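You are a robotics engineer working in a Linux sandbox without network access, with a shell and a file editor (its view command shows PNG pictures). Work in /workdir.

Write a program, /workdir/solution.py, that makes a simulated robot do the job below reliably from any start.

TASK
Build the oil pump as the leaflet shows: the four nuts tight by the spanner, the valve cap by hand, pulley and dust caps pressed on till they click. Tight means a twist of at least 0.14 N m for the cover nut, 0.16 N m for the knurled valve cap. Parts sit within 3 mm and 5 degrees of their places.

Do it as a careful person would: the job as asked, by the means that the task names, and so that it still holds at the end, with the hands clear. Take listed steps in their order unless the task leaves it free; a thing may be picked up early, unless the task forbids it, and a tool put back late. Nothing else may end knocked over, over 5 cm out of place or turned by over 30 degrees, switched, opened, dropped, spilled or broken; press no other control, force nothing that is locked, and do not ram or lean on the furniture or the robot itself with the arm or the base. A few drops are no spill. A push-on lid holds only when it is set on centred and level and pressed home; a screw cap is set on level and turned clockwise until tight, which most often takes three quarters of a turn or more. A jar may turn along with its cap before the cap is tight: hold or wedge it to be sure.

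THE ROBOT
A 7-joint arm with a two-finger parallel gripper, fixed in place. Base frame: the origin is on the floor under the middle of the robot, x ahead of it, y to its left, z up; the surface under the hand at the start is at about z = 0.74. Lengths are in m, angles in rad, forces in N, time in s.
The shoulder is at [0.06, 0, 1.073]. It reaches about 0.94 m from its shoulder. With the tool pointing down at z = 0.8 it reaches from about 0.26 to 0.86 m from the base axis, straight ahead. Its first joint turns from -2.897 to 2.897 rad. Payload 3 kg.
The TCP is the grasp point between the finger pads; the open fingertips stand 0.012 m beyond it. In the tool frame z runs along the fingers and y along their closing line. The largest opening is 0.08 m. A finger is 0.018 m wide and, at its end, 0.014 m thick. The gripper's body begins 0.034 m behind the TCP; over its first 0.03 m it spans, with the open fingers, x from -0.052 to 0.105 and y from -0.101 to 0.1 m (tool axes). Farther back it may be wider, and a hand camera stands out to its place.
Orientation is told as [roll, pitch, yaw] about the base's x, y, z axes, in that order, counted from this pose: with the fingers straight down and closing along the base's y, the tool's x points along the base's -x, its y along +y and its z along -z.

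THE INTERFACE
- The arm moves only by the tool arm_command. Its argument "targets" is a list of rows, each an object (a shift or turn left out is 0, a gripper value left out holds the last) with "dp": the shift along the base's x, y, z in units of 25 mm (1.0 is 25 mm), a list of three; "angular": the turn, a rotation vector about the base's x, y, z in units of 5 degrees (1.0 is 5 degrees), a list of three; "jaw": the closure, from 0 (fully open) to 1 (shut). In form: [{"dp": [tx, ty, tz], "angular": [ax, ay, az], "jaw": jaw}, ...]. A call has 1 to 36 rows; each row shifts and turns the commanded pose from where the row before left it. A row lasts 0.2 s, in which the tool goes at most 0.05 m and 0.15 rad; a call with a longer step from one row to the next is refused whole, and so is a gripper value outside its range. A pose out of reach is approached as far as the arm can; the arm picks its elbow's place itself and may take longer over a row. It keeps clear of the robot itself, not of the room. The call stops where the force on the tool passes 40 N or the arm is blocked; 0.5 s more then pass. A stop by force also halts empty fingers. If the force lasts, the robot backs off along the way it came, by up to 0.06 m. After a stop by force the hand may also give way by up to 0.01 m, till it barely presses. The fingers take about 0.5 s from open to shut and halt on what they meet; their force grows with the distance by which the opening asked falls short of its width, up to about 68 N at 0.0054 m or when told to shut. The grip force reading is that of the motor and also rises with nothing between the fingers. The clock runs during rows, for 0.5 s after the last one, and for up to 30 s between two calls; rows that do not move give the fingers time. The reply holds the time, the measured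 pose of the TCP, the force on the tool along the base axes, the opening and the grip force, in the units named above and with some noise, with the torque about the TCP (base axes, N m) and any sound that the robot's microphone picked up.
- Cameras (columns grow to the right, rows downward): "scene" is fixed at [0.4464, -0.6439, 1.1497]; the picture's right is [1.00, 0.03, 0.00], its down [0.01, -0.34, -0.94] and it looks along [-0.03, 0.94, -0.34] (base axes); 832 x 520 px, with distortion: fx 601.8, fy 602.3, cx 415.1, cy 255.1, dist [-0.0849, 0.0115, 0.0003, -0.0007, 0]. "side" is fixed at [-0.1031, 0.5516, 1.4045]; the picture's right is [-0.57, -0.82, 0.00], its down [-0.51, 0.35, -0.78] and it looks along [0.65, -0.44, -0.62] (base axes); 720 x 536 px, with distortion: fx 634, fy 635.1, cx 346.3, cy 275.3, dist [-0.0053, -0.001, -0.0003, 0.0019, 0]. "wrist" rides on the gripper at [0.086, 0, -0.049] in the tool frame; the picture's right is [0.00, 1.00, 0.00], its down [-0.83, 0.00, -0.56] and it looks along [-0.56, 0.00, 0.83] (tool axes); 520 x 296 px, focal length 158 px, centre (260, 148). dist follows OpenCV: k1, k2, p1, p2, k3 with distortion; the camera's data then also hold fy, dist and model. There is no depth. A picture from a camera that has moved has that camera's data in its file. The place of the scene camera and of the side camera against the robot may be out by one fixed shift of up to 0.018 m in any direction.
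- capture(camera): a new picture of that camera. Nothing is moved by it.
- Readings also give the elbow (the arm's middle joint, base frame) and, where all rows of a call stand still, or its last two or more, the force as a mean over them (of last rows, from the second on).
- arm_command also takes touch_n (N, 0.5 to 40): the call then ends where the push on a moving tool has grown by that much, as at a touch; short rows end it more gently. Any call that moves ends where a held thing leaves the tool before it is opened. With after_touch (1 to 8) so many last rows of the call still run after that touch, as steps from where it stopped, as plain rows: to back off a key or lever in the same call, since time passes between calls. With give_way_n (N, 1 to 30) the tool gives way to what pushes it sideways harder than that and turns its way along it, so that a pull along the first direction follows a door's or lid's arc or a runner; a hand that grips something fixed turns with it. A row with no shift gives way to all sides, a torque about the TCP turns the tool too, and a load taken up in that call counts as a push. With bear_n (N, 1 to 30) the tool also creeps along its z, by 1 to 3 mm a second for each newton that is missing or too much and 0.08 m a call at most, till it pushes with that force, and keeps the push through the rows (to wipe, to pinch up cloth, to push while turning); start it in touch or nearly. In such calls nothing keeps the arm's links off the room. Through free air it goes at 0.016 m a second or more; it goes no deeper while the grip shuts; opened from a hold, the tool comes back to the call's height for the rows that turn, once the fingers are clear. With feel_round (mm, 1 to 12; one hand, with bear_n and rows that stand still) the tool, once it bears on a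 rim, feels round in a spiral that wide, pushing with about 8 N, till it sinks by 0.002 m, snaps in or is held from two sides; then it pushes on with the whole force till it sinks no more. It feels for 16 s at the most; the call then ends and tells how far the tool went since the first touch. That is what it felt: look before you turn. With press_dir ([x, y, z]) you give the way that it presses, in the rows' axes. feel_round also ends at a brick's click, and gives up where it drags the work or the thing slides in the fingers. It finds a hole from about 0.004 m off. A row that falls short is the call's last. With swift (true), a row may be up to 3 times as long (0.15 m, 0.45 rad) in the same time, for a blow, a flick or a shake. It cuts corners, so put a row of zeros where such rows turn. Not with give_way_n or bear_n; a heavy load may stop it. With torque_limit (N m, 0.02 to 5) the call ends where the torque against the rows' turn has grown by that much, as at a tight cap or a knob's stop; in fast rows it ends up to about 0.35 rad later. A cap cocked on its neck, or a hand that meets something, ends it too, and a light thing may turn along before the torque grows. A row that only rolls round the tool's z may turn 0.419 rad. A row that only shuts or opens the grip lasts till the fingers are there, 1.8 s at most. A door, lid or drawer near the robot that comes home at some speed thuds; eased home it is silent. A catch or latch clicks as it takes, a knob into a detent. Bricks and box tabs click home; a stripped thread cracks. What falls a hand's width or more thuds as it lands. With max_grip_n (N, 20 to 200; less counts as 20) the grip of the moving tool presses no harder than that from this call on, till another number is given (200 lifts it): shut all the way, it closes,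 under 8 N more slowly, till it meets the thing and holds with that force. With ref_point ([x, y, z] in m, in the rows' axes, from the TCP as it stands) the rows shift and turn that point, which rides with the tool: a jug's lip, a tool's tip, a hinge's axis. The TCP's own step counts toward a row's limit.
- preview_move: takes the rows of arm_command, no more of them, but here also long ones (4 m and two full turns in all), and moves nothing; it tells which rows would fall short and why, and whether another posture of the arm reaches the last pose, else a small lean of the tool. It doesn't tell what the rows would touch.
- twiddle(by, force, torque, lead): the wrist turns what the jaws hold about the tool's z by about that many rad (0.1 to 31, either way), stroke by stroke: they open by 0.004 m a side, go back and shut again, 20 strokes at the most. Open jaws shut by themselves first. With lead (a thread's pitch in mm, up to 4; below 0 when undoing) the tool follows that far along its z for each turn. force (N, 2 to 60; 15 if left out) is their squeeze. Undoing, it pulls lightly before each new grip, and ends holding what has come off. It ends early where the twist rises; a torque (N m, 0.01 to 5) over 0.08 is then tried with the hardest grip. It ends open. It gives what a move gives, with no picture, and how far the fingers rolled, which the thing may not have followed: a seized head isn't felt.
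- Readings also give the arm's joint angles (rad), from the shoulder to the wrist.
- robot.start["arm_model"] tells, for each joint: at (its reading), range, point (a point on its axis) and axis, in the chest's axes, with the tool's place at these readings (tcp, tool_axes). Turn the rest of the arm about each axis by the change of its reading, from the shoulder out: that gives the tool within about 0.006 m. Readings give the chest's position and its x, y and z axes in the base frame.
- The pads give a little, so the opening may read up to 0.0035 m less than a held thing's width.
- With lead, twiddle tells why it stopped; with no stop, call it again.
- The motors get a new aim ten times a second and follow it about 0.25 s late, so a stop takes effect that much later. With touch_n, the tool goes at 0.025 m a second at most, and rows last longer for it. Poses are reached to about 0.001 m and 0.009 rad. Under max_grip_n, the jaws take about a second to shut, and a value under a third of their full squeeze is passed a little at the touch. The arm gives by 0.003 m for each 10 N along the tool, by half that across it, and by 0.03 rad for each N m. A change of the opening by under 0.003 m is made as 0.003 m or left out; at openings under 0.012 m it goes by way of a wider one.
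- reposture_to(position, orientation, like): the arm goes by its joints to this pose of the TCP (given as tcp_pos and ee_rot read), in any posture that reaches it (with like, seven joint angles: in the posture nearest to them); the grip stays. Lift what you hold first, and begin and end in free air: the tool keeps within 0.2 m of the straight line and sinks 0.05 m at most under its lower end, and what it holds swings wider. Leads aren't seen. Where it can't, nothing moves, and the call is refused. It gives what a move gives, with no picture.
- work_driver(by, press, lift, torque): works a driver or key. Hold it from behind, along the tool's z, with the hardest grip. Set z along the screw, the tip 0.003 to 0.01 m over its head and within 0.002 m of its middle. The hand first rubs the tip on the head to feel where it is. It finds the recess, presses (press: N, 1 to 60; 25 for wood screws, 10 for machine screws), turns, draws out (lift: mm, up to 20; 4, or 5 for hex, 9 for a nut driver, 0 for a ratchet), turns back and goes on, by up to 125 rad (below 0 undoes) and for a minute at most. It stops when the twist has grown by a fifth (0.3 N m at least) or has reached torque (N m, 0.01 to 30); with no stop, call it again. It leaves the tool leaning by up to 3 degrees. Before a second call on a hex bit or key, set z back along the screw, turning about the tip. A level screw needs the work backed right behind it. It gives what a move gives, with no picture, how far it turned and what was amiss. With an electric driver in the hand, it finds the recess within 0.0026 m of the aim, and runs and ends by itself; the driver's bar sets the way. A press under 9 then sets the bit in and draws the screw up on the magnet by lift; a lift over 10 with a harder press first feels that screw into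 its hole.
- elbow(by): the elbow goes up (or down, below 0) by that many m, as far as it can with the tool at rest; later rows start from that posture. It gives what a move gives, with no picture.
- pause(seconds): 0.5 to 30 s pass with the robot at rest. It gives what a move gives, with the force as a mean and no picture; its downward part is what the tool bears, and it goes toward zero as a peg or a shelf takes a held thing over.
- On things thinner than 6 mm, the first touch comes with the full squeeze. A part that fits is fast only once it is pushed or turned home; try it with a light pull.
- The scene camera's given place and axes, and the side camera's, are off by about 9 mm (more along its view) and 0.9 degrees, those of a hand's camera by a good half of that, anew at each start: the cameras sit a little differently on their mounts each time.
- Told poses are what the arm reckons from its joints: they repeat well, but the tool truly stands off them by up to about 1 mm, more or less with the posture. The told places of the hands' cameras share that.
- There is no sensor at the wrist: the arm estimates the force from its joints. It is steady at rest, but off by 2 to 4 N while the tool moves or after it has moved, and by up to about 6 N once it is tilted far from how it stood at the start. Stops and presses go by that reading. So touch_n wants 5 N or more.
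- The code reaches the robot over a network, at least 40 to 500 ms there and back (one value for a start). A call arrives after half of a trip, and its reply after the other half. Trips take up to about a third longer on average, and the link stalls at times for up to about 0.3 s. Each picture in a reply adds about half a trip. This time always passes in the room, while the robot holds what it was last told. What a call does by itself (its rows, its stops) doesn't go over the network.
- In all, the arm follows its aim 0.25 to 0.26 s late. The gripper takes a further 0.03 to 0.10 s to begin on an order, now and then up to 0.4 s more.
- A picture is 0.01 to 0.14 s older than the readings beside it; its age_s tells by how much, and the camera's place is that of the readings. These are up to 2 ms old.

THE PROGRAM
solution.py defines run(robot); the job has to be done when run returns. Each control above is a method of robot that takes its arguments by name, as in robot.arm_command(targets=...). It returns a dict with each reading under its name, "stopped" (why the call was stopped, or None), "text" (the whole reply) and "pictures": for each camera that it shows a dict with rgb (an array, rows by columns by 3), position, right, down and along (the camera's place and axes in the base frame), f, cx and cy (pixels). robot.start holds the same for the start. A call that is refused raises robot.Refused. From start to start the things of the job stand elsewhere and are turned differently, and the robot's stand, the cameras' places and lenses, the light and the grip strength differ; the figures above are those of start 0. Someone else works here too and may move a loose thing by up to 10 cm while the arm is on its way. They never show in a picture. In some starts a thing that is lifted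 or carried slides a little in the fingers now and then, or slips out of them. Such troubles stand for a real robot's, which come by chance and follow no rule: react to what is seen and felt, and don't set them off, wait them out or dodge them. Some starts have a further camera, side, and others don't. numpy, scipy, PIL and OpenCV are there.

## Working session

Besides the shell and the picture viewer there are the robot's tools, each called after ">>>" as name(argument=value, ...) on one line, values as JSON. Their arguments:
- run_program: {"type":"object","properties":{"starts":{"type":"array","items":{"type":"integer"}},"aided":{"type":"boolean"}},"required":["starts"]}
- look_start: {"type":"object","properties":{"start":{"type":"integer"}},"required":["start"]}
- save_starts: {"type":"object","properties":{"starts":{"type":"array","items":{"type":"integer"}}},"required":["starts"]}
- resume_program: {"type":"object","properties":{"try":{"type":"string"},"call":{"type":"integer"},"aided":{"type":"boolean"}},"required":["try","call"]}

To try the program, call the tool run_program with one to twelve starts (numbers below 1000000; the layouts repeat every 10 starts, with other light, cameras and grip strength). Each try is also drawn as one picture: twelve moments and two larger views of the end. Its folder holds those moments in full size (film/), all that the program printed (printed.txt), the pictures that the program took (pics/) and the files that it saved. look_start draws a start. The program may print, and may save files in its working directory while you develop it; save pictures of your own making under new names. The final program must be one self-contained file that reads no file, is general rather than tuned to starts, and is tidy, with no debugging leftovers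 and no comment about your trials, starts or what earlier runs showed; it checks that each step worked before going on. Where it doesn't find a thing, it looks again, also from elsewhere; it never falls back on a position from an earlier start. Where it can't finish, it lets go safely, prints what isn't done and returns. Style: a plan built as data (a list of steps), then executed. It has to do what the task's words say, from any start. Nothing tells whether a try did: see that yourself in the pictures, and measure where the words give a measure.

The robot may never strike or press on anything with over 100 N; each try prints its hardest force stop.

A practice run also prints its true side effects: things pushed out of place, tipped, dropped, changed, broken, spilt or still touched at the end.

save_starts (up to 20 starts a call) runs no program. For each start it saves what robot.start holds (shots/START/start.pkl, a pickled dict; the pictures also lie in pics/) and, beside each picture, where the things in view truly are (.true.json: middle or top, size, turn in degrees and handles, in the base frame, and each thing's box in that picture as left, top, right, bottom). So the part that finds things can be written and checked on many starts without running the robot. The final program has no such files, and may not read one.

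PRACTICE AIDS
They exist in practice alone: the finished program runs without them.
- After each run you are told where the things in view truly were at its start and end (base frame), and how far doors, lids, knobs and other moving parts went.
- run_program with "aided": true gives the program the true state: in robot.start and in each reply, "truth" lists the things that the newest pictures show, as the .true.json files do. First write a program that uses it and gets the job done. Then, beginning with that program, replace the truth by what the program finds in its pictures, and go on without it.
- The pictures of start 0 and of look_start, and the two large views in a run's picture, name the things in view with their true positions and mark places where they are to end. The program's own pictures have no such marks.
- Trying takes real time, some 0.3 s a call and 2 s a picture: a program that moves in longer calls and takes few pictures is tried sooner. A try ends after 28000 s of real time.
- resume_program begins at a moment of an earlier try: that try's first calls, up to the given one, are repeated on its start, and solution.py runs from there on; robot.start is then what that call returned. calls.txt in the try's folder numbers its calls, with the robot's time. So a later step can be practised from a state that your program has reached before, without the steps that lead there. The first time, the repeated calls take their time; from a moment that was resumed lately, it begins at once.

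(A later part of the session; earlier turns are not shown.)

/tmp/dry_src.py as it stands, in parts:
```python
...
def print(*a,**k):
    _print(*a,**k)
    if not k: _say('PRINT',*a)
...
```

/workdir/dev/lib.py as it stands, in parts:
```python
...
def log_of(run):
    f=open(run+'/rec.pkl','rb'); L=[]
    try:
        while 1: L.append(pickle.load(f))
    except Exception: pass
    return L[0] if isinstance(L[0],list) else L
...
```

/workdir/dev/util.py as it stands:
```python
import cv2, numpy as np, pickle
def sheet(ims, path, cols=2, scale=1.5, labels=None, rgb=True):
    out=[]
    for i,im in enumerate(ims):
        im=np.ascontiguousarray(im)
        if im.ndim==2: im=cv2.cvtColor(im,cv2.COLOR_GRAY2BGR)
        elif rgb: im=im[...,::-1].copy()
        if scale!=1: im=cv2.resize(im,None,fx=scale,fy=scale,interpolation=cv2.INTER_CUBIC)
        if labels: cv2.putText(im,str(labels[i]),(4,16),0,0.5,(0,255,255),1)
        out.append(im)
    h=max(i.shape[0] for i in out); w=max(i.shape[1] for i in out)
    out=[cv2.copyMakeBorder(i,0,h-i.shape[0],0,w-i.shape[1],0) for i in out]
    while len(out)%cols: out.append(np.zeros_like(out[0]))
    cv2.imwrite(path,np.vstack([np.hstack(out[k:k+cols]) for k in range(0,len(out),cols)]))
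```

```bash
cd /workdir; cut -c1-200 runs/055_start72/dbg.txt; echo; sed -n 1,25p runs/053_start62/dbg.txt | cut -c1-200; cat dev/log.sh dev/l.sh; cat dev/t44.py; cat dev/lib.py
```

```text
[0 t0] == 0 look round (0, 0) cpu 0 real 0
[66 t102] candidates nut [('(83.0,-0.3,47.5|-177.2|2.1,27.8)', np.float64(0.62)), ('(105.8,-0.0,10.0|44.1)', np.float64(0.64)), ('(360.3,-1.9,18.7|3.6|-2.5,79.3)', np.float64(0.61))]
[72 t142] visit nut 3 (81.8,2.0,45.5|-79.1|9.2,30.3) 0.58 
[72 t142] == 1 move parts out of the corners of the pump (0, 0) cpu 60 real 267
[86 t163] visit nut 3 (81.7,1.7,46.0|-68.3|13.5,29.1) 0.59 
[94 t180] dbg take TypeError("'NoneType' object is not subscriptable")
[94 t180] PRINT move parts out of the corners of the pump: the fingers did not close well on the nut
[109 t201] visit nut 3 (81.6,1.5,46.7|-61.0|14.1,27.8) 0.65 
[117 t221] dbg take TypeError("'NoneType' object is not subscriptable")
[117 t221] PRINT move parts out of the corners of the pump: the fingers did not close well on the nut
[132 t244] visit nut 3 (82.8,1.5,47.7|-54.3|24.0,23.8) 0.63 
[139 t260] dbg take TypeError("'NoneType' object is not subscriptable")
[139 t260] PRINT move parts out of the corners of the pump: the fingers did not close well on the nut
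[154 t280] visit nut 3 (83.5,1.3,47.4|-113.1|-3.0,31.2) 0.59 
[161 t301] dbg take TypeError("'NoneType' object is not subscriptable")
[161 t301] PRINT move parts out of the corners of the pump: the fingers did not close well on the nut
[176 t321] visit nut 3 (82.9,1.7,47.6|-116.1|-10.2,32.4) 0.64 
[179 t332] dbg take TypeError("'NoneType' object is not subscriptable")
[179 t332] PRINT move parts out of the corners of the pump: the nut is not where it was
[194 t356] visit nut 3 (83.1,1.7,47.0|-108.6|-3.1,33.1) 0.61 
[199 t368]    stop: stopped in row 6: touch   z63.2 [-1.2, 1.0, 0.6] w19.9
[201 t371] dbg take TypeError("'NoneType' object is not subscriptable")
[201 t371] PRINT move parts out of the corners of the pump: the fingers did not close well on the nut
[216 t392] visit nut 3 (78.6,-3.4,50.0|42.4|12.9,31.3) 0.49 
[223 t410] dbg take TypeError("'NoneType' object is not subscriptable")
[223 t410] PRINT move parts out of the corners of the pump: the fingers did not close well on the nut
[238 t432] visit nut 3 (79.9,-0.8,48.8|2.8|15.2,18.7) 0.62 
[244 t448]    stop: stopped in row 1: the force on the tool passed its limit at 40 N (the readings are from after the stop)   z66.1 [-1.0, -1.8, 0.7] w8.3
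[245 t449] dbg take TypeError("'NoneType' object is not subscriptable")
[245 t449] PRINT move parts out of the corners of the pump: the fingers did not close well on the nut
[245 t449] PRINT not done: move parts out of the corners of the pump, set in a bush, set in a bush, set in a dowel, set in a dowel, set on the chamber, set in the long gear, set in the short gear, lay
[246 t451] end real 445 MB 386

[0 t0] == 0 look round (0, 0) cpu 1 real 0
[66 t68] == 1 move parts out of the corners of the pump (0, 0) cpu 45 real 210
[76 t108] visit nut 1 (105.8,-0.0,10.0|44.1) 1.30 
[84 t120] took (105.8,0.1,10.0|43.7) 0.73  hand (109.1,-0.1,40.9|-173.6) hold (2.9,0.0,-15.1|-142.5) w12.5
[86 t124] hold seen [3.5, 0.0, -1.7] [0.0, -2.4, -0.0] 1.32  w12.5 
[89 t128] put down (138.0,88.2,0.0|45.0) hand (141.4,88.2,31.2|-172.5|0.0,0.2)
[89 t128] == 2 set in a bush (-15, 0) cpu 47 real 244
[99 t140] visit bush 1 (-1.1,-120.2,0.0|0.0) 1.14 
[99 t140] grasp (-1.1,-120.2,24.5|180.0) -> (-15.0,0.0,55.5|180.0)
[106 t149] took (-1.2,-120.1,0.0|0.0) 1.07  hand (-1.8,-120.2,40.3|179.8) hold (-0.4,0.0,-24.3|-180.0) w16.2
[108 t152] hold seen [2.3, 0.0, -1.9] [0.0, 1.5, -0.0] 0.98  w16.2 
[111 t156] lowered True (-14.6,-0.0,30.9|0.4) [-1.6 -1.6  0.7]
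[117 t163] seated True (-15.0,0.0,22.0|0.4) 1.07 
[117 t163] == 3 set in a bush (15, 0) cpu 48 real 270
[127 t173] visit bush 1 (-176.0,87.4,14.0|0.0) 1.10 
[127 t173] grasp (-176.0,87.4,38.5|165.0) -> (15.0,0.0,55.5|180.0)
[134 t181] took (-176.2,87.5,14.0|0.0) 1.09  hand (-176.0,87.3,53.9|164.9) hold (-0.1,0.0,-24.5|-165.0) w16.2
[136 t185] hold seen [1.7, -0.0, -1.1] [-0.0, -0.4, -0.0] 0.77  w16.2 
[139 t189] lowered True (15.1,-0.2,31.1|15.4) [-1.2 -1.1  2.7]
[145 t196] seated True (15.0,0.0,22.0|15.4) 1.09 
[145 t196] == 4 set in a dowel (-42, 0) cpu 48 real 296
[155 t206] visit dowel 1 (228.1,-176.3,4.0|0.0) 1.24 
[155 t206] grasp (228.1,-176.3,44.6|135.0|-0.0,12.0) -> (-42.0,0.0,68.6|90.0|-0.0,12.0)
[163 t216] took (228.1,-176.4,4.0|0.0) 1.16  hand (228.4,-176.9,60.7|135.0|-0.3,11.9) hold (8.3,0.0,-39.7|-135.0|8.5,8.5) w6.7
[165 t221] hold seen [2.0, 0.3, 0.6] [-0.1, -5.6, -0.0] 0.94  w6.7 
#!/bin/bash
# usage: dev/log.sh RUN FROMSTEP TOSTEP
awk -v a=$2 -v b=${3:-99} '/\] == /{for(i=1;i<=NF;i++)if($i=="==")k=$(i+1)} k>=a&&k<=b' /workdir/runs/$1/dbg.txt | sed 's/true-seen/Δ/; s/dyaw -\?0.0 //; s/ tilt 0//; s/stopped in //' | cut -c1-${W:-230}
#!/bin/bash
# usage: l.sh RUN FROMCALL TOCALL
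awk -v a=$2 -v b=$3 '{n=substr($1,2)+0} $1~/^\[/&&n>=a&&n<=b' /workdir/runs/$1/dbg.txt | sed 's/ t[0-9]*\]/]/; s/true-seen/Δ/; s/dyaw -\?0.0 //; s/ tilt 0//; s/stopped in //; s/np.float64//g; s/ cpu .*//; s/-0\.0\b/0/g; s/\b0\.0\b/0/g; s/the force on the tool passed its limit at/F/; s/(the readings.*stop)//; s/PRINT [^:]*:/!/; s/; the commanded.*//' | grep -v "grasp None" | cut -c1-${W:-200}
from lib import *
def pics(run,calls,crop=None):
    L=log_of('runs/'+run); out=[]
    for c in calls:
        while 'png' not in L[c][2]: c-=1
        im=cv2.imdecode(L[c][2]['png'],1)
        if crop: im=cv2.resize(im[crop[1]:crop[3],crop[0]:crop[2]],None,fx=crop[4],fy=crop[4],interpolation=cv2.INTER_CUBIC)
        out.append(im)
    return out
if __name__=='__main__':
    ims=[]
    for a in sys.argv[1:]:
        run,cs=a.split(':'); ims+=pics(run,[int(c) for c in cs.split(',')],(160,20,360,200,2))
    save(ims,3)
import sys,glob,pickle,time,json; sys.path.insert(0,'/workdir/dev')
_src=''.join(open(f).read() for f in sorted(glob.glob('/workdir/src/*.py')))
import os,types; _p=f'/tmp/sol_lib{os.getpid()%4}.py'; open(_p,'w').write(_src); exec(compile(_src,_p,'exec')); cv2.setNumThreads(1)
from util import sheet
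np.set_printoptions(precision=2,suppress=True,linewidth=200)
def hand_of(r):
    T=np.eye(4); T[:3,:3]=Rotation.from_euler('xyz',r['ee_rot']).as_matrix(); T[:3,3]=np.array(r['tcp_pos'])*1000; return T
def show(view,things,sc=2,crop=None,others=()):
    im=view.picture.copy(); im=cv2.resize(im,None,fx=sc,fy=sc,interpolation=cv2.INTER_CUBIC)
    for t in things:
        P,uv,_=view.edges(t,others)
        for q in (uv+.5)*sc-.5: cv2.circle(im,(int(q[0]*16),int(q[1]*16)),12,(255,0,255),-1,cv2.LINE_AA,4)
    if crop:
        c=((view.project(carry(things[0].pose,[0,0,things[0].shape.height*.7]))+.5)*sc).astype(int)
        im=cv2.getRectSubPix(im,(crop,crop),(float(c[0]),float(c[1])))
    return im
def fmt(T): return f'({T[0,3]:.1f},{T[1,3]:.1f},{T[2,3]:.1f},{np.degrees(yaw_of(T)):.1f})'
NAMES={'bronze bush':'BUSH','dowel pin':'DOWEL','shaft seal':'SEAL','gear chamber':'CHAMBER','copper gasket':'GASKET','pump cover':'COVER','long-shaft gear':'LONG_GEAR','short-shaft gear':'SHORT_GEAR','valve piston':'PISTON','valve spring':'SPRING','cover nut':'NUT','valve cap':'VALVE_CAP','pulley':'PULLEY','dust cap':'DUST_CAP','spanner':'SPANNER'}
def shape_of(n):
    for k,v in NAMES.items():
        if k in n: return globals()[v]
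def log_of(run):
    f=open(run+'/rec.pkl','rb'); L=[]
    try:
        while 1: L.append(pickle.load(f))
    except Exception: pass
    return L[0] if isinstance(L[0],list) else L
def views_of(run,eye,first=0,last_call=10**9):
    L=log_of(run)[:last_call+1]; out=[]
    for i,(name,k,r) in enumerate(L):
        if 'tcp_pos' in r: last=r
        if 'png' in r and i>=first and name=='capture':
            v=View(eye,dict(r['lens'],rgb=cv2.imdecode(r['png'],1)),hand_of(last),last['gripper_width']*1000); v.truth=r.get('truth') or []; v.call=i; v.t=last['t']; out.append(v)
    return out
def survey_of(s):
    run=f'runs/031_start{s}'; P,M,n=pickle.load(open(run+'/cal.pkl','rb')); eye=Eye(M)
    V=views_of(run,eye); T=[]
    for v in V:
        for t in v.truth:
            if not any(t['name']==u['name'] and np.allclose(t['centre'],u['centre'],atol=.003) for u in T): T.append(t)
    return Thing(PUMP,P),eye,[v for v in V if v.call<n],[v for v in V if v.call>=n],T
def thing_of(t):
    sh=shape_of(t['name'])
    if sh is None: return None
    c=np.array(t['centre'])*1000; z=t['foot_top_z'][0]*1000
    if t['tilt']>170: z=t['foot_top_z'][0]*1000
    return Thing(sh,frame(c[0],c[1],z,rad(t['yaw'])))
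SH={v.name:v for v in list(globals().values()) if isinstance(v,Shape)}
def world_of(s):
    L,M,W=pickle.load(open(f'/workdir/dev/worlds/world{s}.pkl','rb')); T=[Thing(SH[n],p) for n,p in L]
    b=Builder.__new__(Builder); b.bench=Bench(T[0]); b.bench.fixed=T[:4]; b.bench.loose=T[4:]; b.held=None; b.eye=Eye(M,W); b.plan=PLAN
    return b
def unplain(o):
    if isinstance(o,tuple) and o and isinstance(o[0],str) and o[0]=='Thing': return Thing(SH[o[1]],*o[2:])
    if isinstance(o,list): return [unplain(x) for x in o]
    return o
def state_of(run,k,first=0,last=10**9):
    S=pickle.load(open(f'runs/{run}/state_{k}.pkl','rb')); b=Builder.__new__(Builder); b.eye=Eye(S['mount'],S['white']); b.bench=Bench(None)
    for q,v in S['bench'].items(): setattr(b.bench,q,unplain(v))
    b.bench.pump=b.bench.fixed[0]; b.plan=PLAN
    for q,v in S['own'].items(): setattr(b,q,unplain(v))
    L=log_of('runs/'+run); n0=min(pickle.load(open(f,'rb'))['n'] for f in glob.glob(f'runs/{run}/state_*.pkl')) if L[0][2]['t']>0 else 0
    return b,{v.call+n0:v for v in views_of('runs/'+run,b.eye,first-n0,last-n0)}
def save(ims,cols=2):
    h=max(i.shape[0] for i in ims); w=max(i.shape[1] for i in ims); ims=[np.pad(i,((0,h-i.shape[0]),(0,w-i.shape[1]),(0,0))) for i in ims]
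    ims+=[ims[0]*0]*(-len(ims)%cols)
    cv2.imwrite('/workdir/v/a.png',np.vstack([np.hstack(ims[i:i+cols]) for i in range(0,len(ims),cols)])[...,::-1])
```

```bash
cd /workdir && echo 70; W=170 dev/log.sh 055_start70 0 1; W=170 dev/log.sh 055_start70 24 24; echo 74; W=170 dev/log.sh 055_start74 6 6;  echo 79; W=170 dev/log.sh 055_start79 2 3; echo 76;  W=170 dev/log.sh 055_start76 0 1; W=170 dev/log.sh 055_start76 24 24
```

```text
70
[0 t0] == 0 look round (0, 0) cpu 0 real 0
[66 t75] == 1 move parts out of the corners of the pump (0, 0) cpu 41 real 205
[76 t116] visit nut 1 (86.0,-23.1,10.0|13.0) 1.26 
[79 t121] dbg take TypeError("'NoneType' object is not subscriptable")
[79 t121] PRINT move parts out of the corners of the pump: the nut is not where it was
[90 t133] visit nut 1 (86.0,-23.0,10.0|14.8) 1.24 
[98 t149] took (86.0,-23.0,10.0|15.1) 1.06  hand (85.9,-30.3,43.0|-89.6|0.1,20.0) hold (-1.1,0.0,-18.0|105.0|-19.3,5.2) w12.1
[100 t154] hold seen [0.8, -0.0, -0.1] [-0.0, -4.6, -0.0] 0.68  w12.1 
[103 t158] put down (162.2,-31.3,0.0|-59.9) hand (155.6,-33.7,34.0|-164.9|-0.1,20.1)
[1273 t1899] == 24 set in the shaft seal (-15, 0) cpu 59 real 2071
[1283 t1909] visit seal 1 (145.5,97.3,0.0|0.0) 1.06 
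[1283 t1909] grasp (145.5,97.3,16.0|120.0) -> (-15.0,-0.0,96.0|165.0)
[1290 t1918] took (145.5,97.4,0.0|0.0) 1.01  hand (145.6,97.0,31.8|120.1) hold (0.0,0.0,-16.4|-120.0) w20.9
[1292 t1921] hold seen [2.8, 0.1, -1.0] [-0.1, 0.7, 0.0] 0.73  w20.9 
[1294 t1926]    stop: row 11: touch   z104.2 [1.2, 0.5, 1.1] w20.9
[1295 t1929]    stop: row 3: it sank and bears again, or is held from two sides   z94.5 [1.3, -0.2, 2.4] w20.9
[1296 t1930] lowered False (-15.0,-0.3,82.4|44.8) [ 2.7 -0.3 -1.3]
[1296 t1930] PRINT set in the shaft seal: the seal does not go in
[1298 t1934] hold seen [3.7, 0.1, -1.9] [0.0, -3.0, 0.0] 0.97  w20.9 
[1301 t1939] put down (-53.8,111.7,0.0|30.1) hand (-54.0,111.7,30.4|150.1|-0.2,-0.1)
[1313 t1954] visit seal 1 (-53.9,111.8,0.0|30.1) 1.12 
[1313 t1954] grasp (-53.9,111.8,16.0|-119.9) -> (-15.0,-0.0,96.0|165.0)
[1323 t1970] took (-53.9,111.8,0.0|30.1) 0.98  hand (-54.1,111.7,31.7|-119.9) hold (-0.2,0.0,-16.1|150.0) w21.0
[1325 t1973] hold seen [3.1, 0.1, -0.6] [-0.1, 1.8, 0.0] 0.67  w21.0 
[1327 t1978]    stop: row 11: touch   z103.2 [2.1, 0.6, 0.8] w21.0
[1328 t1983]    stop: row 3: it sank and bears again, or is held from two sides   z95.1 [2.0, 0.2, 0.8] w21.0
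[1328 t1983] lowered True (-15.0,-0.4,79.0|-44.5|-0.1,0.7) [ 1.05 -0.38  8.01]
[1334 t1990] seated True (-15.0,-0.0,80.0|-44.5) 1.11 
74
[192 t270] == 6 set on the chamber (0, 0) cpu 77 real 371
[202 t281] visit chamber 1 (-305.6,-150.9,14.0|175.3) 1.04 
[202 t281] grasp (-305.6,-150.9,30.0|175.3) -> (0.0,0.0,56.0|180.0)
[209 t291] took (-305.7,-150.6,14.0|175.5) 0.98  hand (-305.4,-150.4,45.4|175.4) hold (-0.1,0.0,-16.3|0.0) w57.9
[211 t295] hold seen [-0.1, 0.2, -0.0] [0.2, -0.2, 0.1] 1.01  w57.9 
[215 t304]    stop: row 19: touch   z61.0 [-1.0, 1.4, -2.6] w57.6
[216 t321] lowered False (-0.4,0.4,44.8|-179.5|-0.2,-0.5) [0.61 0.25 2.26]
[216 t321] PRINT set on the chamber: the chamber does not go in
[218 t326] hold seen [0.0, 0.0, 0.0] [-0.0, -0.0, 0.0] 0.85  w57.6 
[221 t330] put down (-78.2,-173.8,0.0|-104.8) hand (-78.3,-175.2,39.0|-105.0|-0.4,-0.5)
[231 t345] visit chamber 1 (-78.7,-173.9,0.0|-104.7) 1.01 
[231 t345] grasp (-78.7,-173.9,16.0|-104.7) -> (0.0,0.0,56.0|180.0)
[238 t357] took (-78.6,-173.9,0.0|-104.8) 0.95  hand (-78.4,-173.6,32.4|-104.7) hold (0.5,0.0,-16.4|0.0) w57.9
[240 t361] hold seen [-0.4, 0.2, 0.1] [-0.1, -0.2, -0.1] 0.99  w57.9 
[243 t368] lowered True (0.1,-0.2,40.0|-179.8) [ 0.4  0.  -4.2]
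[249 t375] seated True (0.0,0.0,40.0|-180.0) 0.91 
79
[89 t144] == 2 set in a bush (-15, 0) cpu 43 real 244
[99 t158] visit bush 1 (-6.1,152.2,0.0|-0.0) 1.14 
[99 t158] grasp (-6.1,152.2,24.5|105.0) -> (-15.0,0.0,55.5|-180.0)
[106 t167] took (-6.1,151.9,0.0|-0.0) 1.04  hand (-6.0,151.8,39.1|105.1|0.3,0.3) hold (-0.5,0.0,-24.0|-105.0) w16.3
[108 t171] hold seen [0.2, -0.0, 0.1] [0.0, -1.6, -0.0] 1.00  w16.3 
[113 t178] lowered True (-15.3,-0.2,31.0|74.9|0.2,0.1) [ 2.6 -0.7  0.3]
[119 t186] seated True (-15.0,0.0,22.0|74.9) 1.08 
[119 t186] == 3 set in a bush (15, 0) cpu 44 real 277
[129 t198] visit bush 1 (61.3,-146.8,0.0|-0.0) 1.14 
[129 t198] grasp (61.3,-146.8,24.5|165.0) -> (15.0,0.0,55.5|180.0)
[132 t202] took (61.1,-146.8,0.0|-0.0) 0.49  hand (61.0,-146.8,47.4|164.9) hold (-0.5,0.0,-24.0|-105.0) w24.1
[132 t202] PRINT set in a bush: the bush is not where it was
[145 t219] visit bush 1 (61.4,-147.1,0.0|-0.0) 0.00 
[145 t219] PRINT the bush has left its place
[163 t238] candidates bush [('(144.8,-178.9,0.0|-0.0)', np.float64(1.04)), ('(134.0,-180.1,18.1|-7.9|-4.2,64.8)', np.float64(0.42)), ('(158.7,-166.0,7.5|-135.6|1.5,72.5)'
[169 t251] visit bush 3 (144.9,-179.2,0.0|90.0) 1.08 
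[169 t251] searched (61.4,-147.1,0.0|-0.0) missing [] last ('bush', '(144.9,-179.2,0.0|90.0)', np.float64(1.08)) cpu 52
[171 t253] visit bush 1 (144.7,-179.4,0.0|90.0) 1.14 
[171 t253] grasp (144.7,-179.4,24.5|165.0) -> (15.0,0.0,55.5|-180.0)
[178 t262] took (144.5,-179.2,0.0|90.0) 1.08  hand (145.0,-179.6,40.6|165.1) hold (0.2,0.0,-24.6|-75.0) w16.3
[180 t267] hold seen [2.3, 0.0, -1.7] [-0.0, 0.6, -0.0] 0.82  w16.3 
[185 t274] lowered True (14.8,0.2,31.1|105.0|-0.4,-0.1) [ 2.6  1.9 -1. ]
[191 t282] seated True (15.0,0.0,22.0|105.0) 1.11 
76
[0 t0] == 0 look round (0, 0) cpu 0 real 0
[68 t83] candidates seal [('(117.1,8.5,7.6|-0.0|0.2,45.0)', np.float64(0.47)), ('(79.0,-0.1,57.1|71.4|2.3,23.9)', np.float64(0.17)), ('(300.1,-168.9,10.2|80.1|-2.4,71.9)'
[74 t121] visit seal 3 (117.0,8.7,7.1|-12.6|-8.2,44.4) 0.50 
[80 t130] visit seal 3 (78.4,1.8,43.5|45.0) 0.18 
[86 t139] visit seal 3 (300.9,-166.4,3.0|79.9|-1.8,72.8) 0.22 
[86 t139] == 1 move parts out of the corners of the pump (0, 0) cpu 72 real 277
[96 t153] visit spring 1 (-63.3,-9.5,10.0|-0.0) 1.20 
[103 t165] took (-62.4,-9.2,10.0|-0.0) 1.07  hand (-66.1,-10.5,45.4|180.0|0.1,10.1) hold (-0.4,0.0,-20.9|-180.0|0.0,10.0) w11.2
[105 t169] hold seen [2.5, -0.0, -2.7] [-0.0, -1.9, -0.0] 0.80  w11.2 
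[108 t174] put down (-78.2,111.9,0.0|-0.0) hand (-81.6,111.0,44.3|180.0|0.1,10.1)
[122 t190] visit seal 3 (114.2,7.5,10.9|5.9|-0.0,90.0) 0.22 
[122 t190] PRINT the seal has left its place
[140 t211] candidates seal [('(138.8,31.3,0.0|-0.0)', np.float64(1.01)), ('(128.0,23.0,22.4|3.2|-1.0,104.8)', np.float64(0.24)), ('(102.6,6.1,17.9|3.8|3.3,76.1)', np.floa
[146 t229] visit seal 3 (139.1,31.3,0.0|45.0) 0.96 
[146 t229] searched (114.2,7.5,10.9|5.9|-0.0,90.0) missing [] last ('seal', '(139.1,31.3,0.0|45.0)', np.float64(0.96)) cpu 91
[1302 t2006] == 24 set in the shaft seal (-15, 0) cpu 106 real 2153
[1312 t2018] visit seal 1 (139.2,31.3,0.0|45.0) 1.03 
[1312 t2018] grasp (139.2,31.3,17.6|180.0|0.0,-12.0) -> (-15.0,0.0,97.6|150.0|0.0,-12.0)
[1319 t2029] took (139.1,31.3,0.0|45.0) 0.94  hand (139.2,31.3,33.7|179.8|0.1,-12.0) hold (-3.5,0.0,-17.5|-135.0|-8.5,-8.5) w20.8
[1321 t2032] hold seen [2.6, 0.0, -0.6] [0.1, -2.2, -0.0] 0.78  w20.8 
[1323 t2037] lowered True (-15.0,-0.3,80.1|15.1|-0.1,0.3) [ 0.1 -0.7  2.4]
[1329 t2044] seated True (-15.0,0.0,80.0|15.1) 1.10 
```

```bash
cd /workdir && W=190 dev/log.sh 055_start75 8 8; W=190 dev/log.sh 055_start75 15 20 | sed 's/np.float64//g' | head -120
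```

```text
[271 t416] == 8 set in the short gear (15, 0) cpu 48 real 409
[281 t429] visit short gear 1 (40.1,-154.2,0.0|39.9) 0.97 
[281 t429] grasp (40.1,-154.2,47.0|174.9) -> (15.0,0.0,74.0|165.3)
[290 t442] took (40.1,-154.2,0.0|39.9) 1.02  hand (39.8,-154.1,62.7|174.9) hold (0.1,0.0,-47.2|-135.0) w11.2
[291 t442]    stop: row 1: the held thing left the tool   z62.9 [-1.3, 0.8, -0.3] w0.0
[291 t442] PRINT set in the short gear: the part has slipped out of the fingers
[310 t466] candidates short gear [('(37.6,-152.0,0.0|9.9)', np.float64(0.88))]
[316 t483] visit short gear 3 (37.4,-152.2,0.0|39.8) 1.00 
[316 t483] searched (39.2,-148.7,15.7|39.9) missing [] last ('short gear', '(37.4,-152.2,0.0|39.8)', np.float64(1.0)) cpu 63
[326 t501] visit short gear 1 (37.4,-152.0,0.0|69.8) 0.94 
[326 t501] grasp (37.4,-152.0,47.0|174.8) -> (15.0,0.0,74.0|165.3)
[333 t511] took (37.5,-151.9,0.0|69.8) 0.94  hand (37.7,-152.3,62.4|174.7) hold (-0.2,0.0,-47.0|-105.0) w11.0
[335 t515] hold seen [-0.9, -0.0, 0.0] [-0.0, 3.1, -0.1] 0.72  w11.0 
[340 t525] lowered True (14.6,0.1,27.5|60.4) [-0.8  3.  -2.5]
[346 t532] seated True (15.0,0.0,27.0|90.1) 1.09 
[823 t1308] == 15 take the spanner (0, 0) cpu 68 real 1102
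[825 t1312] visit spanner 1 (351.5,31.3,24.0|97.1) 1.02 
[835 t1326] visit spanner 1 (351.2,31.4,24.0|97.1) 1.01 
[835 t1326] grasp (351.2,31.4,34.0|97.1) -> (351.5,31.3,34.0|97.1)
[842 t1335] took (351.5,31.5,24.0|97.1) 1.00  hand (351.2,31.2,49.5|97.0|-0.2,0.1) hold (-0.1,0.0,-9.9|0.0) w13.2
[842 t1335] == 16 tighten a nut (42, 19) cpu 68 real 1117
[844 t1340] nut (41.9,18.9,74.4|83.6) 1.24 
[844 t1340] corner (42.0,19.0,80.0|-66.4) 168.0 
[846 t1346] hold seen [0.0, -0.0, 0.0] [-0.0, -0.0, -0.0] 0.84  w13.2 (-0.1,-0.0,-9.5|0.0|0.2,0.2)
[854 t1360] SPANNER ON
0.20 0.03 -0.03 0.18 0.18 0.18 0.27 0.14 0.02 0.04 0.12 0.23 0.17 0.10 -0.03 0.10 -0.05 -0.13 -0.08 -0.03 -0.05 -0.03 -0.06 -0.12 -0.15 -0.16 -0.21 -0.19 [887 t1412] nut (42.0,19.0,74.1|101.
[887 t1412] corner (42.0,19.0,80.0|-48.9) 186.0 
[889 t1418] hold seen [0.0, -0.0, -0.0] [0.0, -0.0, 0.0] 0.99  w13.2 (3.9,-0.0,-11.4|-0.1|0.4,-1.2)
[895 t1430] SPANNER ON
0.08 0.21 0.27 0.41 0.47 0.54 0.53 0.85 0.73 [907 t1448] == 17 tighten a nut (-42, -19) cpu 69 real 1344
[909 t1453] nut (-42.3,-19.3,74.2|-159.1) 1.24 
[909 t1453] corner (-42.0,-19.0,80.0|110.9) 72.0 
[911 t1457] hold seen [0.0, -0.0, 0.0] [0.0, 0.0, -0.0] 0.96  w12.8 (5.5,0.0,-11.4|0.1|0.5,-0.4)
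[917 t1468] SPANNER ON
-0.17 -0.12 -0.19 -0.17 -0.08 -0.17 -0.14 -0.17 -0.14 -0.11 -0.14 -0.15 [934 t1496] nut (-42.2,-19.4,74.1|70.6) 1.19 
[934 t1496] corner (-42.0,-19.0,80.0|100.6) 60.0 
[936 t1499] hold seen [-0.0, 0.0, -0.0] [0.0, 0.0, -0.0] 0.97  w12.8 (5.5,0.0,-11.5|0.2|0.5,-0.2)
[942 t1511] SPANNER ON
-0.19 -0.17 -0.33 -0.01 -0.13 -0.07 0.05 -0.21 -0.24 -0.13 [957 t1535] nut (-42.3,-19.2,74.1|73.0) 1.14 
[957 t1535] corner (-42.0,-19.0,80.0|103.0) 66.0 
[959 t1538] hold seen [0.0, -0.0, -0.0] [0.0, -0.0, -0.0] 0.98  w12.8 (5.5,0.1,-11.5|0.2|0.5,-0.1)
[965 t1550] SPANNER ON
-0.22 -0.25 -0.19 -0.21 -0.30 -0.17 -0.11 -0.04 0.07 0.14 0.33 [981 t1575] nut (-42.1,-19.0,74.1|70.5) 1.14 
[981 t1575] corner (-42.0,-19.0,80.0|100.5) 60.0 
[983 t1579] hold seen [-0.0, 0.0, -0.0] [0.0, -0.0, 0.0] 0.97  w12.8 (5.5,0.0,-11.6|0.4|0.6,0.3)
[989 t1590] SPANNER ON
0.19 0.32 0.39 0.59 0.63 0.85 0.97 [999 t1605] == 18 tighten a nut (-42, 19) cpu 71 real 1603
[1001 t1609] nut (-42.0,18.9,74.2|127.8) 1.12 
[1001 t1609] corner (-42.0,19.0,80.0|-22.2) 120.0 
[1003 t1616] hold seen [0.0, 0.0, -0.0] [0.0, -0.0, 0.0] 0.96  w12.4 (9.6,-0.0,-13.7|-0.0|0.7,-0.6)
[1009 t1628] SPANNER ON
-0.03 0.08 0.12 0.11 0.05 0.12 0.22 0.10 0.07 0.17 0.00 0.10 0.17 0.21 0.18 0.15 0.08 0.08 0.00 0.10 [1034 t1667] nut (-42.2,19.0,74.1|-169.1) 1.17 
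[1034 t1667] corner (-42.0,19.0,80.0|-79.1) 66.0 
[1036 t1672] hold seen [-0.0, 0.0, -0.0] [0.0, 0.0, -0.0] 0.97  w12.3 (12.7,0.1,-15.9|0.0|0.6,-0.6)
[1042 t1684] SPANNER ON
0.14 0.22 0.27 0.22 0.30 0.29 0.18 0.15 0.07 0.10 0.17 [1058 t1709] nut (-42.5,18.5,74.2|-119.1) 1.20 
[1058 t1709] corner (-42.0,19.0,80.0|-29.1) 114.0 
[1060 t1716] hold seen [0.0, -0.0, -0.0] [-0.0, 0.0, -0.0] 0.92  w12.3 (12.5,0.0,-15.9|0.1|0.6,-0.4)
[1067 t1730]    stop: row 9: the force on the tool passed its limit at 40 N (the readings are from after the stop)   z87.3 [-1.8, -0.1, -1.6] w12.3
[1068 t1731] SPANNER JAM
[1069 t1733]    stop: row 6: the held thing left the tool   z113.3 [-0.6, 3.4, 0.2] w0.0
[1069 t1733] dbg sight_nut AttributeError("'NoneType' object has no attribute 'pose'")
[1069 t1733] dbg fit_spanner TypeError("'NoneType' object is not subscriptable")
[1069 t1733] PRINT tighten a nut: the part has slipped out of the fingers
[1088 t1758] candidates spanner [('(-97.2,96.1,7.5|-111.7|-39.3,-0.5)', (0.85))]
[1094 t1795] visit spanner FLIPPED 3 (-97.0,96.2,7.8|-111.6|-40.5,-0.7) 0.99 
[1094 t1795] searched (-95.2,71.7,97.8|-78.5|0.2,-2.1) missing [] last ('spanner', '(-97.0,96.2,7.8|-111.6|-40.5,-0.7)', (0.99)) cpu 165
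[1108 t1813] visit spanner FLIPPED 3 (-96.9,96.0,8.7|-111.7|-41.7,-1.2) 1.01 
[1108 t1813] grasp None
[1116 t1834] took (-96.7,96.2,8.8|-111.8|-42.7,-1.2) 0.83  hand (-80.7,123.7,21.2|-111.0|-11.7,-14.8) hold (12.5,0.0,-15.9|0.1|0.6,-0.4) w22.4
[1116 t1834] PRINT tighten a nut: the fingers did not close well on the spanner
[1131 t1854] visit spanner 3 (-100.4,99.2,11.4|71.1|110.0,-6.1) 0.95 
[1131 t1854] grasp None
[1139 t1873] took (-99.0,100.0,13.4|69.1|109.3,-0.9) 0.77  hand (-85.3,125.0,17.2|-119.0|1.2,12.9) hold (12.5,0.0,-15.9|0.1|0.6,-0.4) w19.6
[1139 t1873] PRINT tighten a nut: the fingers did not close well on the spanner
[1154 t1893] visit spanner FLIPPED 3 (-113.8,87.8,14.8|-118.2|-108.0,-3.3) 0.63 
[1154 t1893] grasp None
[1162 t1910] took (-114.4,87.9,14.4|-117.7|-108.4,-1.7) 0.60  hand (-98.1,111.9,18.6|68.3|0.1,-5.9) hold (12.5,0.0,-15.9|0.1|0.6,-0.4) w17.5
[1162 t1910] PRINT tighten a nut: the fingers did not close well on the spanner
[1177 t1926] visit spanner FLIPPED 3 (-110.5,104.5,12.8|70.0|105.2,-6.7) 0.93 
[1179 t1932] visit pulley 1 (-189.5,-2.4,14.0|-0.0) 1.08 
[1179 t1932] grasp None
[1187 t1948] took (-109.7,104.1,14.9|70.3|105.4,-6.9) 0.85  hand (-78.9,160.0,27.0|-127.1|-0.2,14.9) hold (12.5,0.0,-15.9|0.1|0.6,-0.4) w24.0
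[1187 t1948] PRINT tighten a nut: the fingers did not close well on the spanner
[1202 t1967] visit spanner 3 (-118.8,90.4,11.9|73.2|102.2,-6.9) 0.81 
[1202 t1967] grasp None
[1210 t1985] took (-118.7,90.8,10.9|72.7|101.3,-5.7) 0.48  hand (-92.4,146.4,20.1|52.2|-1.1,-14.4) hold (12.5,0.0,-15.9|0.1|0.6,-0.4) w24.0
[1210 t1985] PRINT tighten a nut: the fingers did not close well on the spanner
[1225 t2002] visit spanner FLIPPED 3 (-98.6,104.6,0.0|-105.5|-33.6,0.4) 0.97 
[1225 t2002] grasp None
[1231 t2022]    stop: row 7: touch   z18.5 [-2.9, 2.0, 1.6] w2.0
[1233 t2027] dragged to (-72.7,119.6,0.0|-105.5|-33.6,0.4) hand (-66.5,131.8,35.6|164.9)
[1239 t2034] visit spanner FLIPPED 3 (-73.3,119.5,-1.3|-109.0|0.8,1.1) 1.06 
[1239 t2034] grasp None
[1246 t2052] took (-72.8,119.4,-0.5|-108.6|1.4,0.3) 1.00  hand (-72.0,121.9,30.5|71.6|-0.7,-4.0) hold (-3.8,-0.1,-15.0|-180.0|0.7,-3.9) w12.8
[1248 t2054] hold seen [0.0, 0.0, -0.0] [-0.0, -0.0, -0.0] 0.85  w12.8 (-3.7,-0.1,-15.3|179.9|0.7,-3.7)
[1251 t2059] put down (-53.8,136.6,0.0|-108.6) hand (-53.2,138.3,30.5|71.6|-0.7,-4.0)
[1253 t2062] visit spanner FLIPPED 1 (-54.3,136.6,0.0|-108.5) 0.99 
[1253 t2062] grasp (-54.3,136.6,12.6|-108.5) -> (351.5,31.3,36.6|97.1)
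[1262 t2078] took (-54.4,135.9,0.0|-108.7) 0.97  hand (-54.2,135.7,28.5|-108.6) hold (-0.1,0.0,-12.7|0.0) w12.9
[1264 t2082] nut (-42.2,18.8,74.1|-123.8) 1.30 
[1264 t2082] corner (-42.0,19.0,80.0|-93.8) 54.0 
[1266 t2088] hold seen [-0.0, -0.0, -0.0] [0.0, -0.0, 0.0] 0.92  w12.9 (-0.2,-0.0,-12.4|-0.1|-0.1,0.9)
[1272 t2100] SPANNER ON
0.34 0.58 0.62 0.75 0.84 [1280 t2112] == 19 tighten a nut (42, -19) cpu 209 real 2188
[1282 t2118] nut (41.8,-18.9,74.3|39.4) 1.28 
[1282 t2118] corner (42.0,-19.0,80.0|-170.6) 162.0 
[1284 t2122] hold seen [0.0, -0.0, -0.0] [0.0, -0.0, 0.0] 1.03  w12.9 (0.1,-0.1,-12.5|0.0|-0.1,0.7)
[1290 t2134] SPANNER ON
0.07 0.09 0.09 -0.00 0.01 -0.11 -0.12 0.03 -0.09 -0.09 -0.06 -0.12 -0.05 -0.16 -0.27 -0.15 -0.08 -0.07 -0.12 -0.11 -0.25 -0.08 -0.08 -0.18 -0.14 -0.13 -0.06 [1322 t2185] nut (41.5,-19.1,74.1
[1322 t2185] corner (42.0,-19.0,80.0|-150.8) 180.0 
[1324 t2190] hold seen [0.0, 0.0, -0.0] [0.0, -0.0, -0.0] 0.99  w12.9 (0.0,0.0,-12.9|-0.0|-0.2,0.6)
[1330 t2201] SPANNER ON
0.23 0.12 0.04 0.07 0.26 0.27 0.34 0.49 0.67 0.54 0.81 0.90 [1345 t2224] == 20 put the spanner back (0, 0) cpu 210 real 2383
[1347 t2228] hold seen [-0.0, 0.0, 0.0] [0.0, -0.0, 0.0] 0.93  w12.9 (0.2,0.0,-12.7|0.3|-0.1,1.1)
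[1352 t2236] visit spanner FLIPPED 1 (350.7,31.2,24.0|97.2) 1.04 
```

```bash
cd /workdir && cat > dev/t64.py <<'E'
from lib import *
L=log_of('runs/055_start75')
for a,b in ((1063,1069),(1113,1117),(1136,1140),(1159,1163),(1184,1188),(1207,1211)):
    for i in range(a,b):
        n,k,r=L[i]
        if n=='arm_command': print(i,len(k['targets']),{q:v for q,v in k.items() if q!='targets'},k['targets'][0].get('jaw'),'w%.1f'%(r['gripper_width']*1000),r['finger_force'],r['contact_force'],(r.get('stopped') or '')[:50])
    print()
E
python3 dev/t64.py; python3 dev/t44.py 055_start75:1094,1111,1134,1157,1182,1205
```

```text
1063 4 {} None w12.3 59.3 [-0.9, 2.3, -0.8] 
1064 10 {} None w12.3 59.0 [1.0, 1.0, -1.1] 
1065 4 {} None w12.3 59.3 [0.3, 3.0, -0.9] 
1066 6 {} None w12.3 58.5 [-3.8, 25.7, -2.2] 
1067 9 {} None w12.3 59.0 [-1.8, -0.1, -1.6] stopped in row 9: the force on the tool passed its
1068 1 {} None w12.2 58.5 [-1.6, -2.2, -4.6] 

1113 3 {} None w22.0 0.0 [-1.5, 0.8, 0.0] 
1114 6 {'touch_n': 7} None w22.0 0.0 [-1.3, 1.1, 2.1] 
1115 2 {'max_grip_n': 200} 1.0 w3.4 58.9 [1.6, -0.5, 4.2] 
1116 1 {} 0.725 w22.4 0.0 [-1.3, 0.1, 1.9] 

1136 3 {} None w19.4 0.0 [-2.0, 1.7, -0.4] 
1137 9 {'touch_n': 7} None w19.4 0.1 [-2.0, 1.4, 0.6] 
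1138 2 {'max_grip_n': 200} 1.0 w3.6 58.9 [-1.9, 2.1, 0.7] 
1139 1 {} 0.75 w19.6 0.0 [-1.8, 1.9, 0.5] 

1159 3 {} None w19.6 0.1 [-1.5, 1.9, 0.3] 
1160 8 {'touch_n': 7} None w19.6 0.1 [-1.9, 0.9, 1.3] 
1161 2 {'max_grip_n': 200} 1.0 w3.5 59.0 [-1.8, 1.0, 1.5] 
1162 1 {} 0.775 w17.5 0.0 [-1.9, 0.9, 1.1] 

1184 3 {} None w23.5 0.1 [-0.8, 1.6, -0.3] 
1185 8 {'touch_n': 7} None w23.5 0.1 [-1.5, 1.2, -0.9] 
1186 2 {'max_grip_n': 200} 1.0 w0.0 45.3 [-2.6, 2.5, -1.1] 
1187 1 {} 0.7 w24.0 0.0 [-2.5, 2.4, -0.9] 

1207 3 {} None w24.0 0.1 [-4.1, 1.5, -0.3] 
1208 9 {'touch_n': 7} None w24.0 0.1 [-2.0, 2.9, -1.2] 
1209 2 {'max_grip_n': 200} 1.0 w0.0 44.8 [-1.6, 2.5, 0.0] 
1210 1 {} 0.7 w24.0 0.2 [-1.5, 1.8, -0.6] 
```

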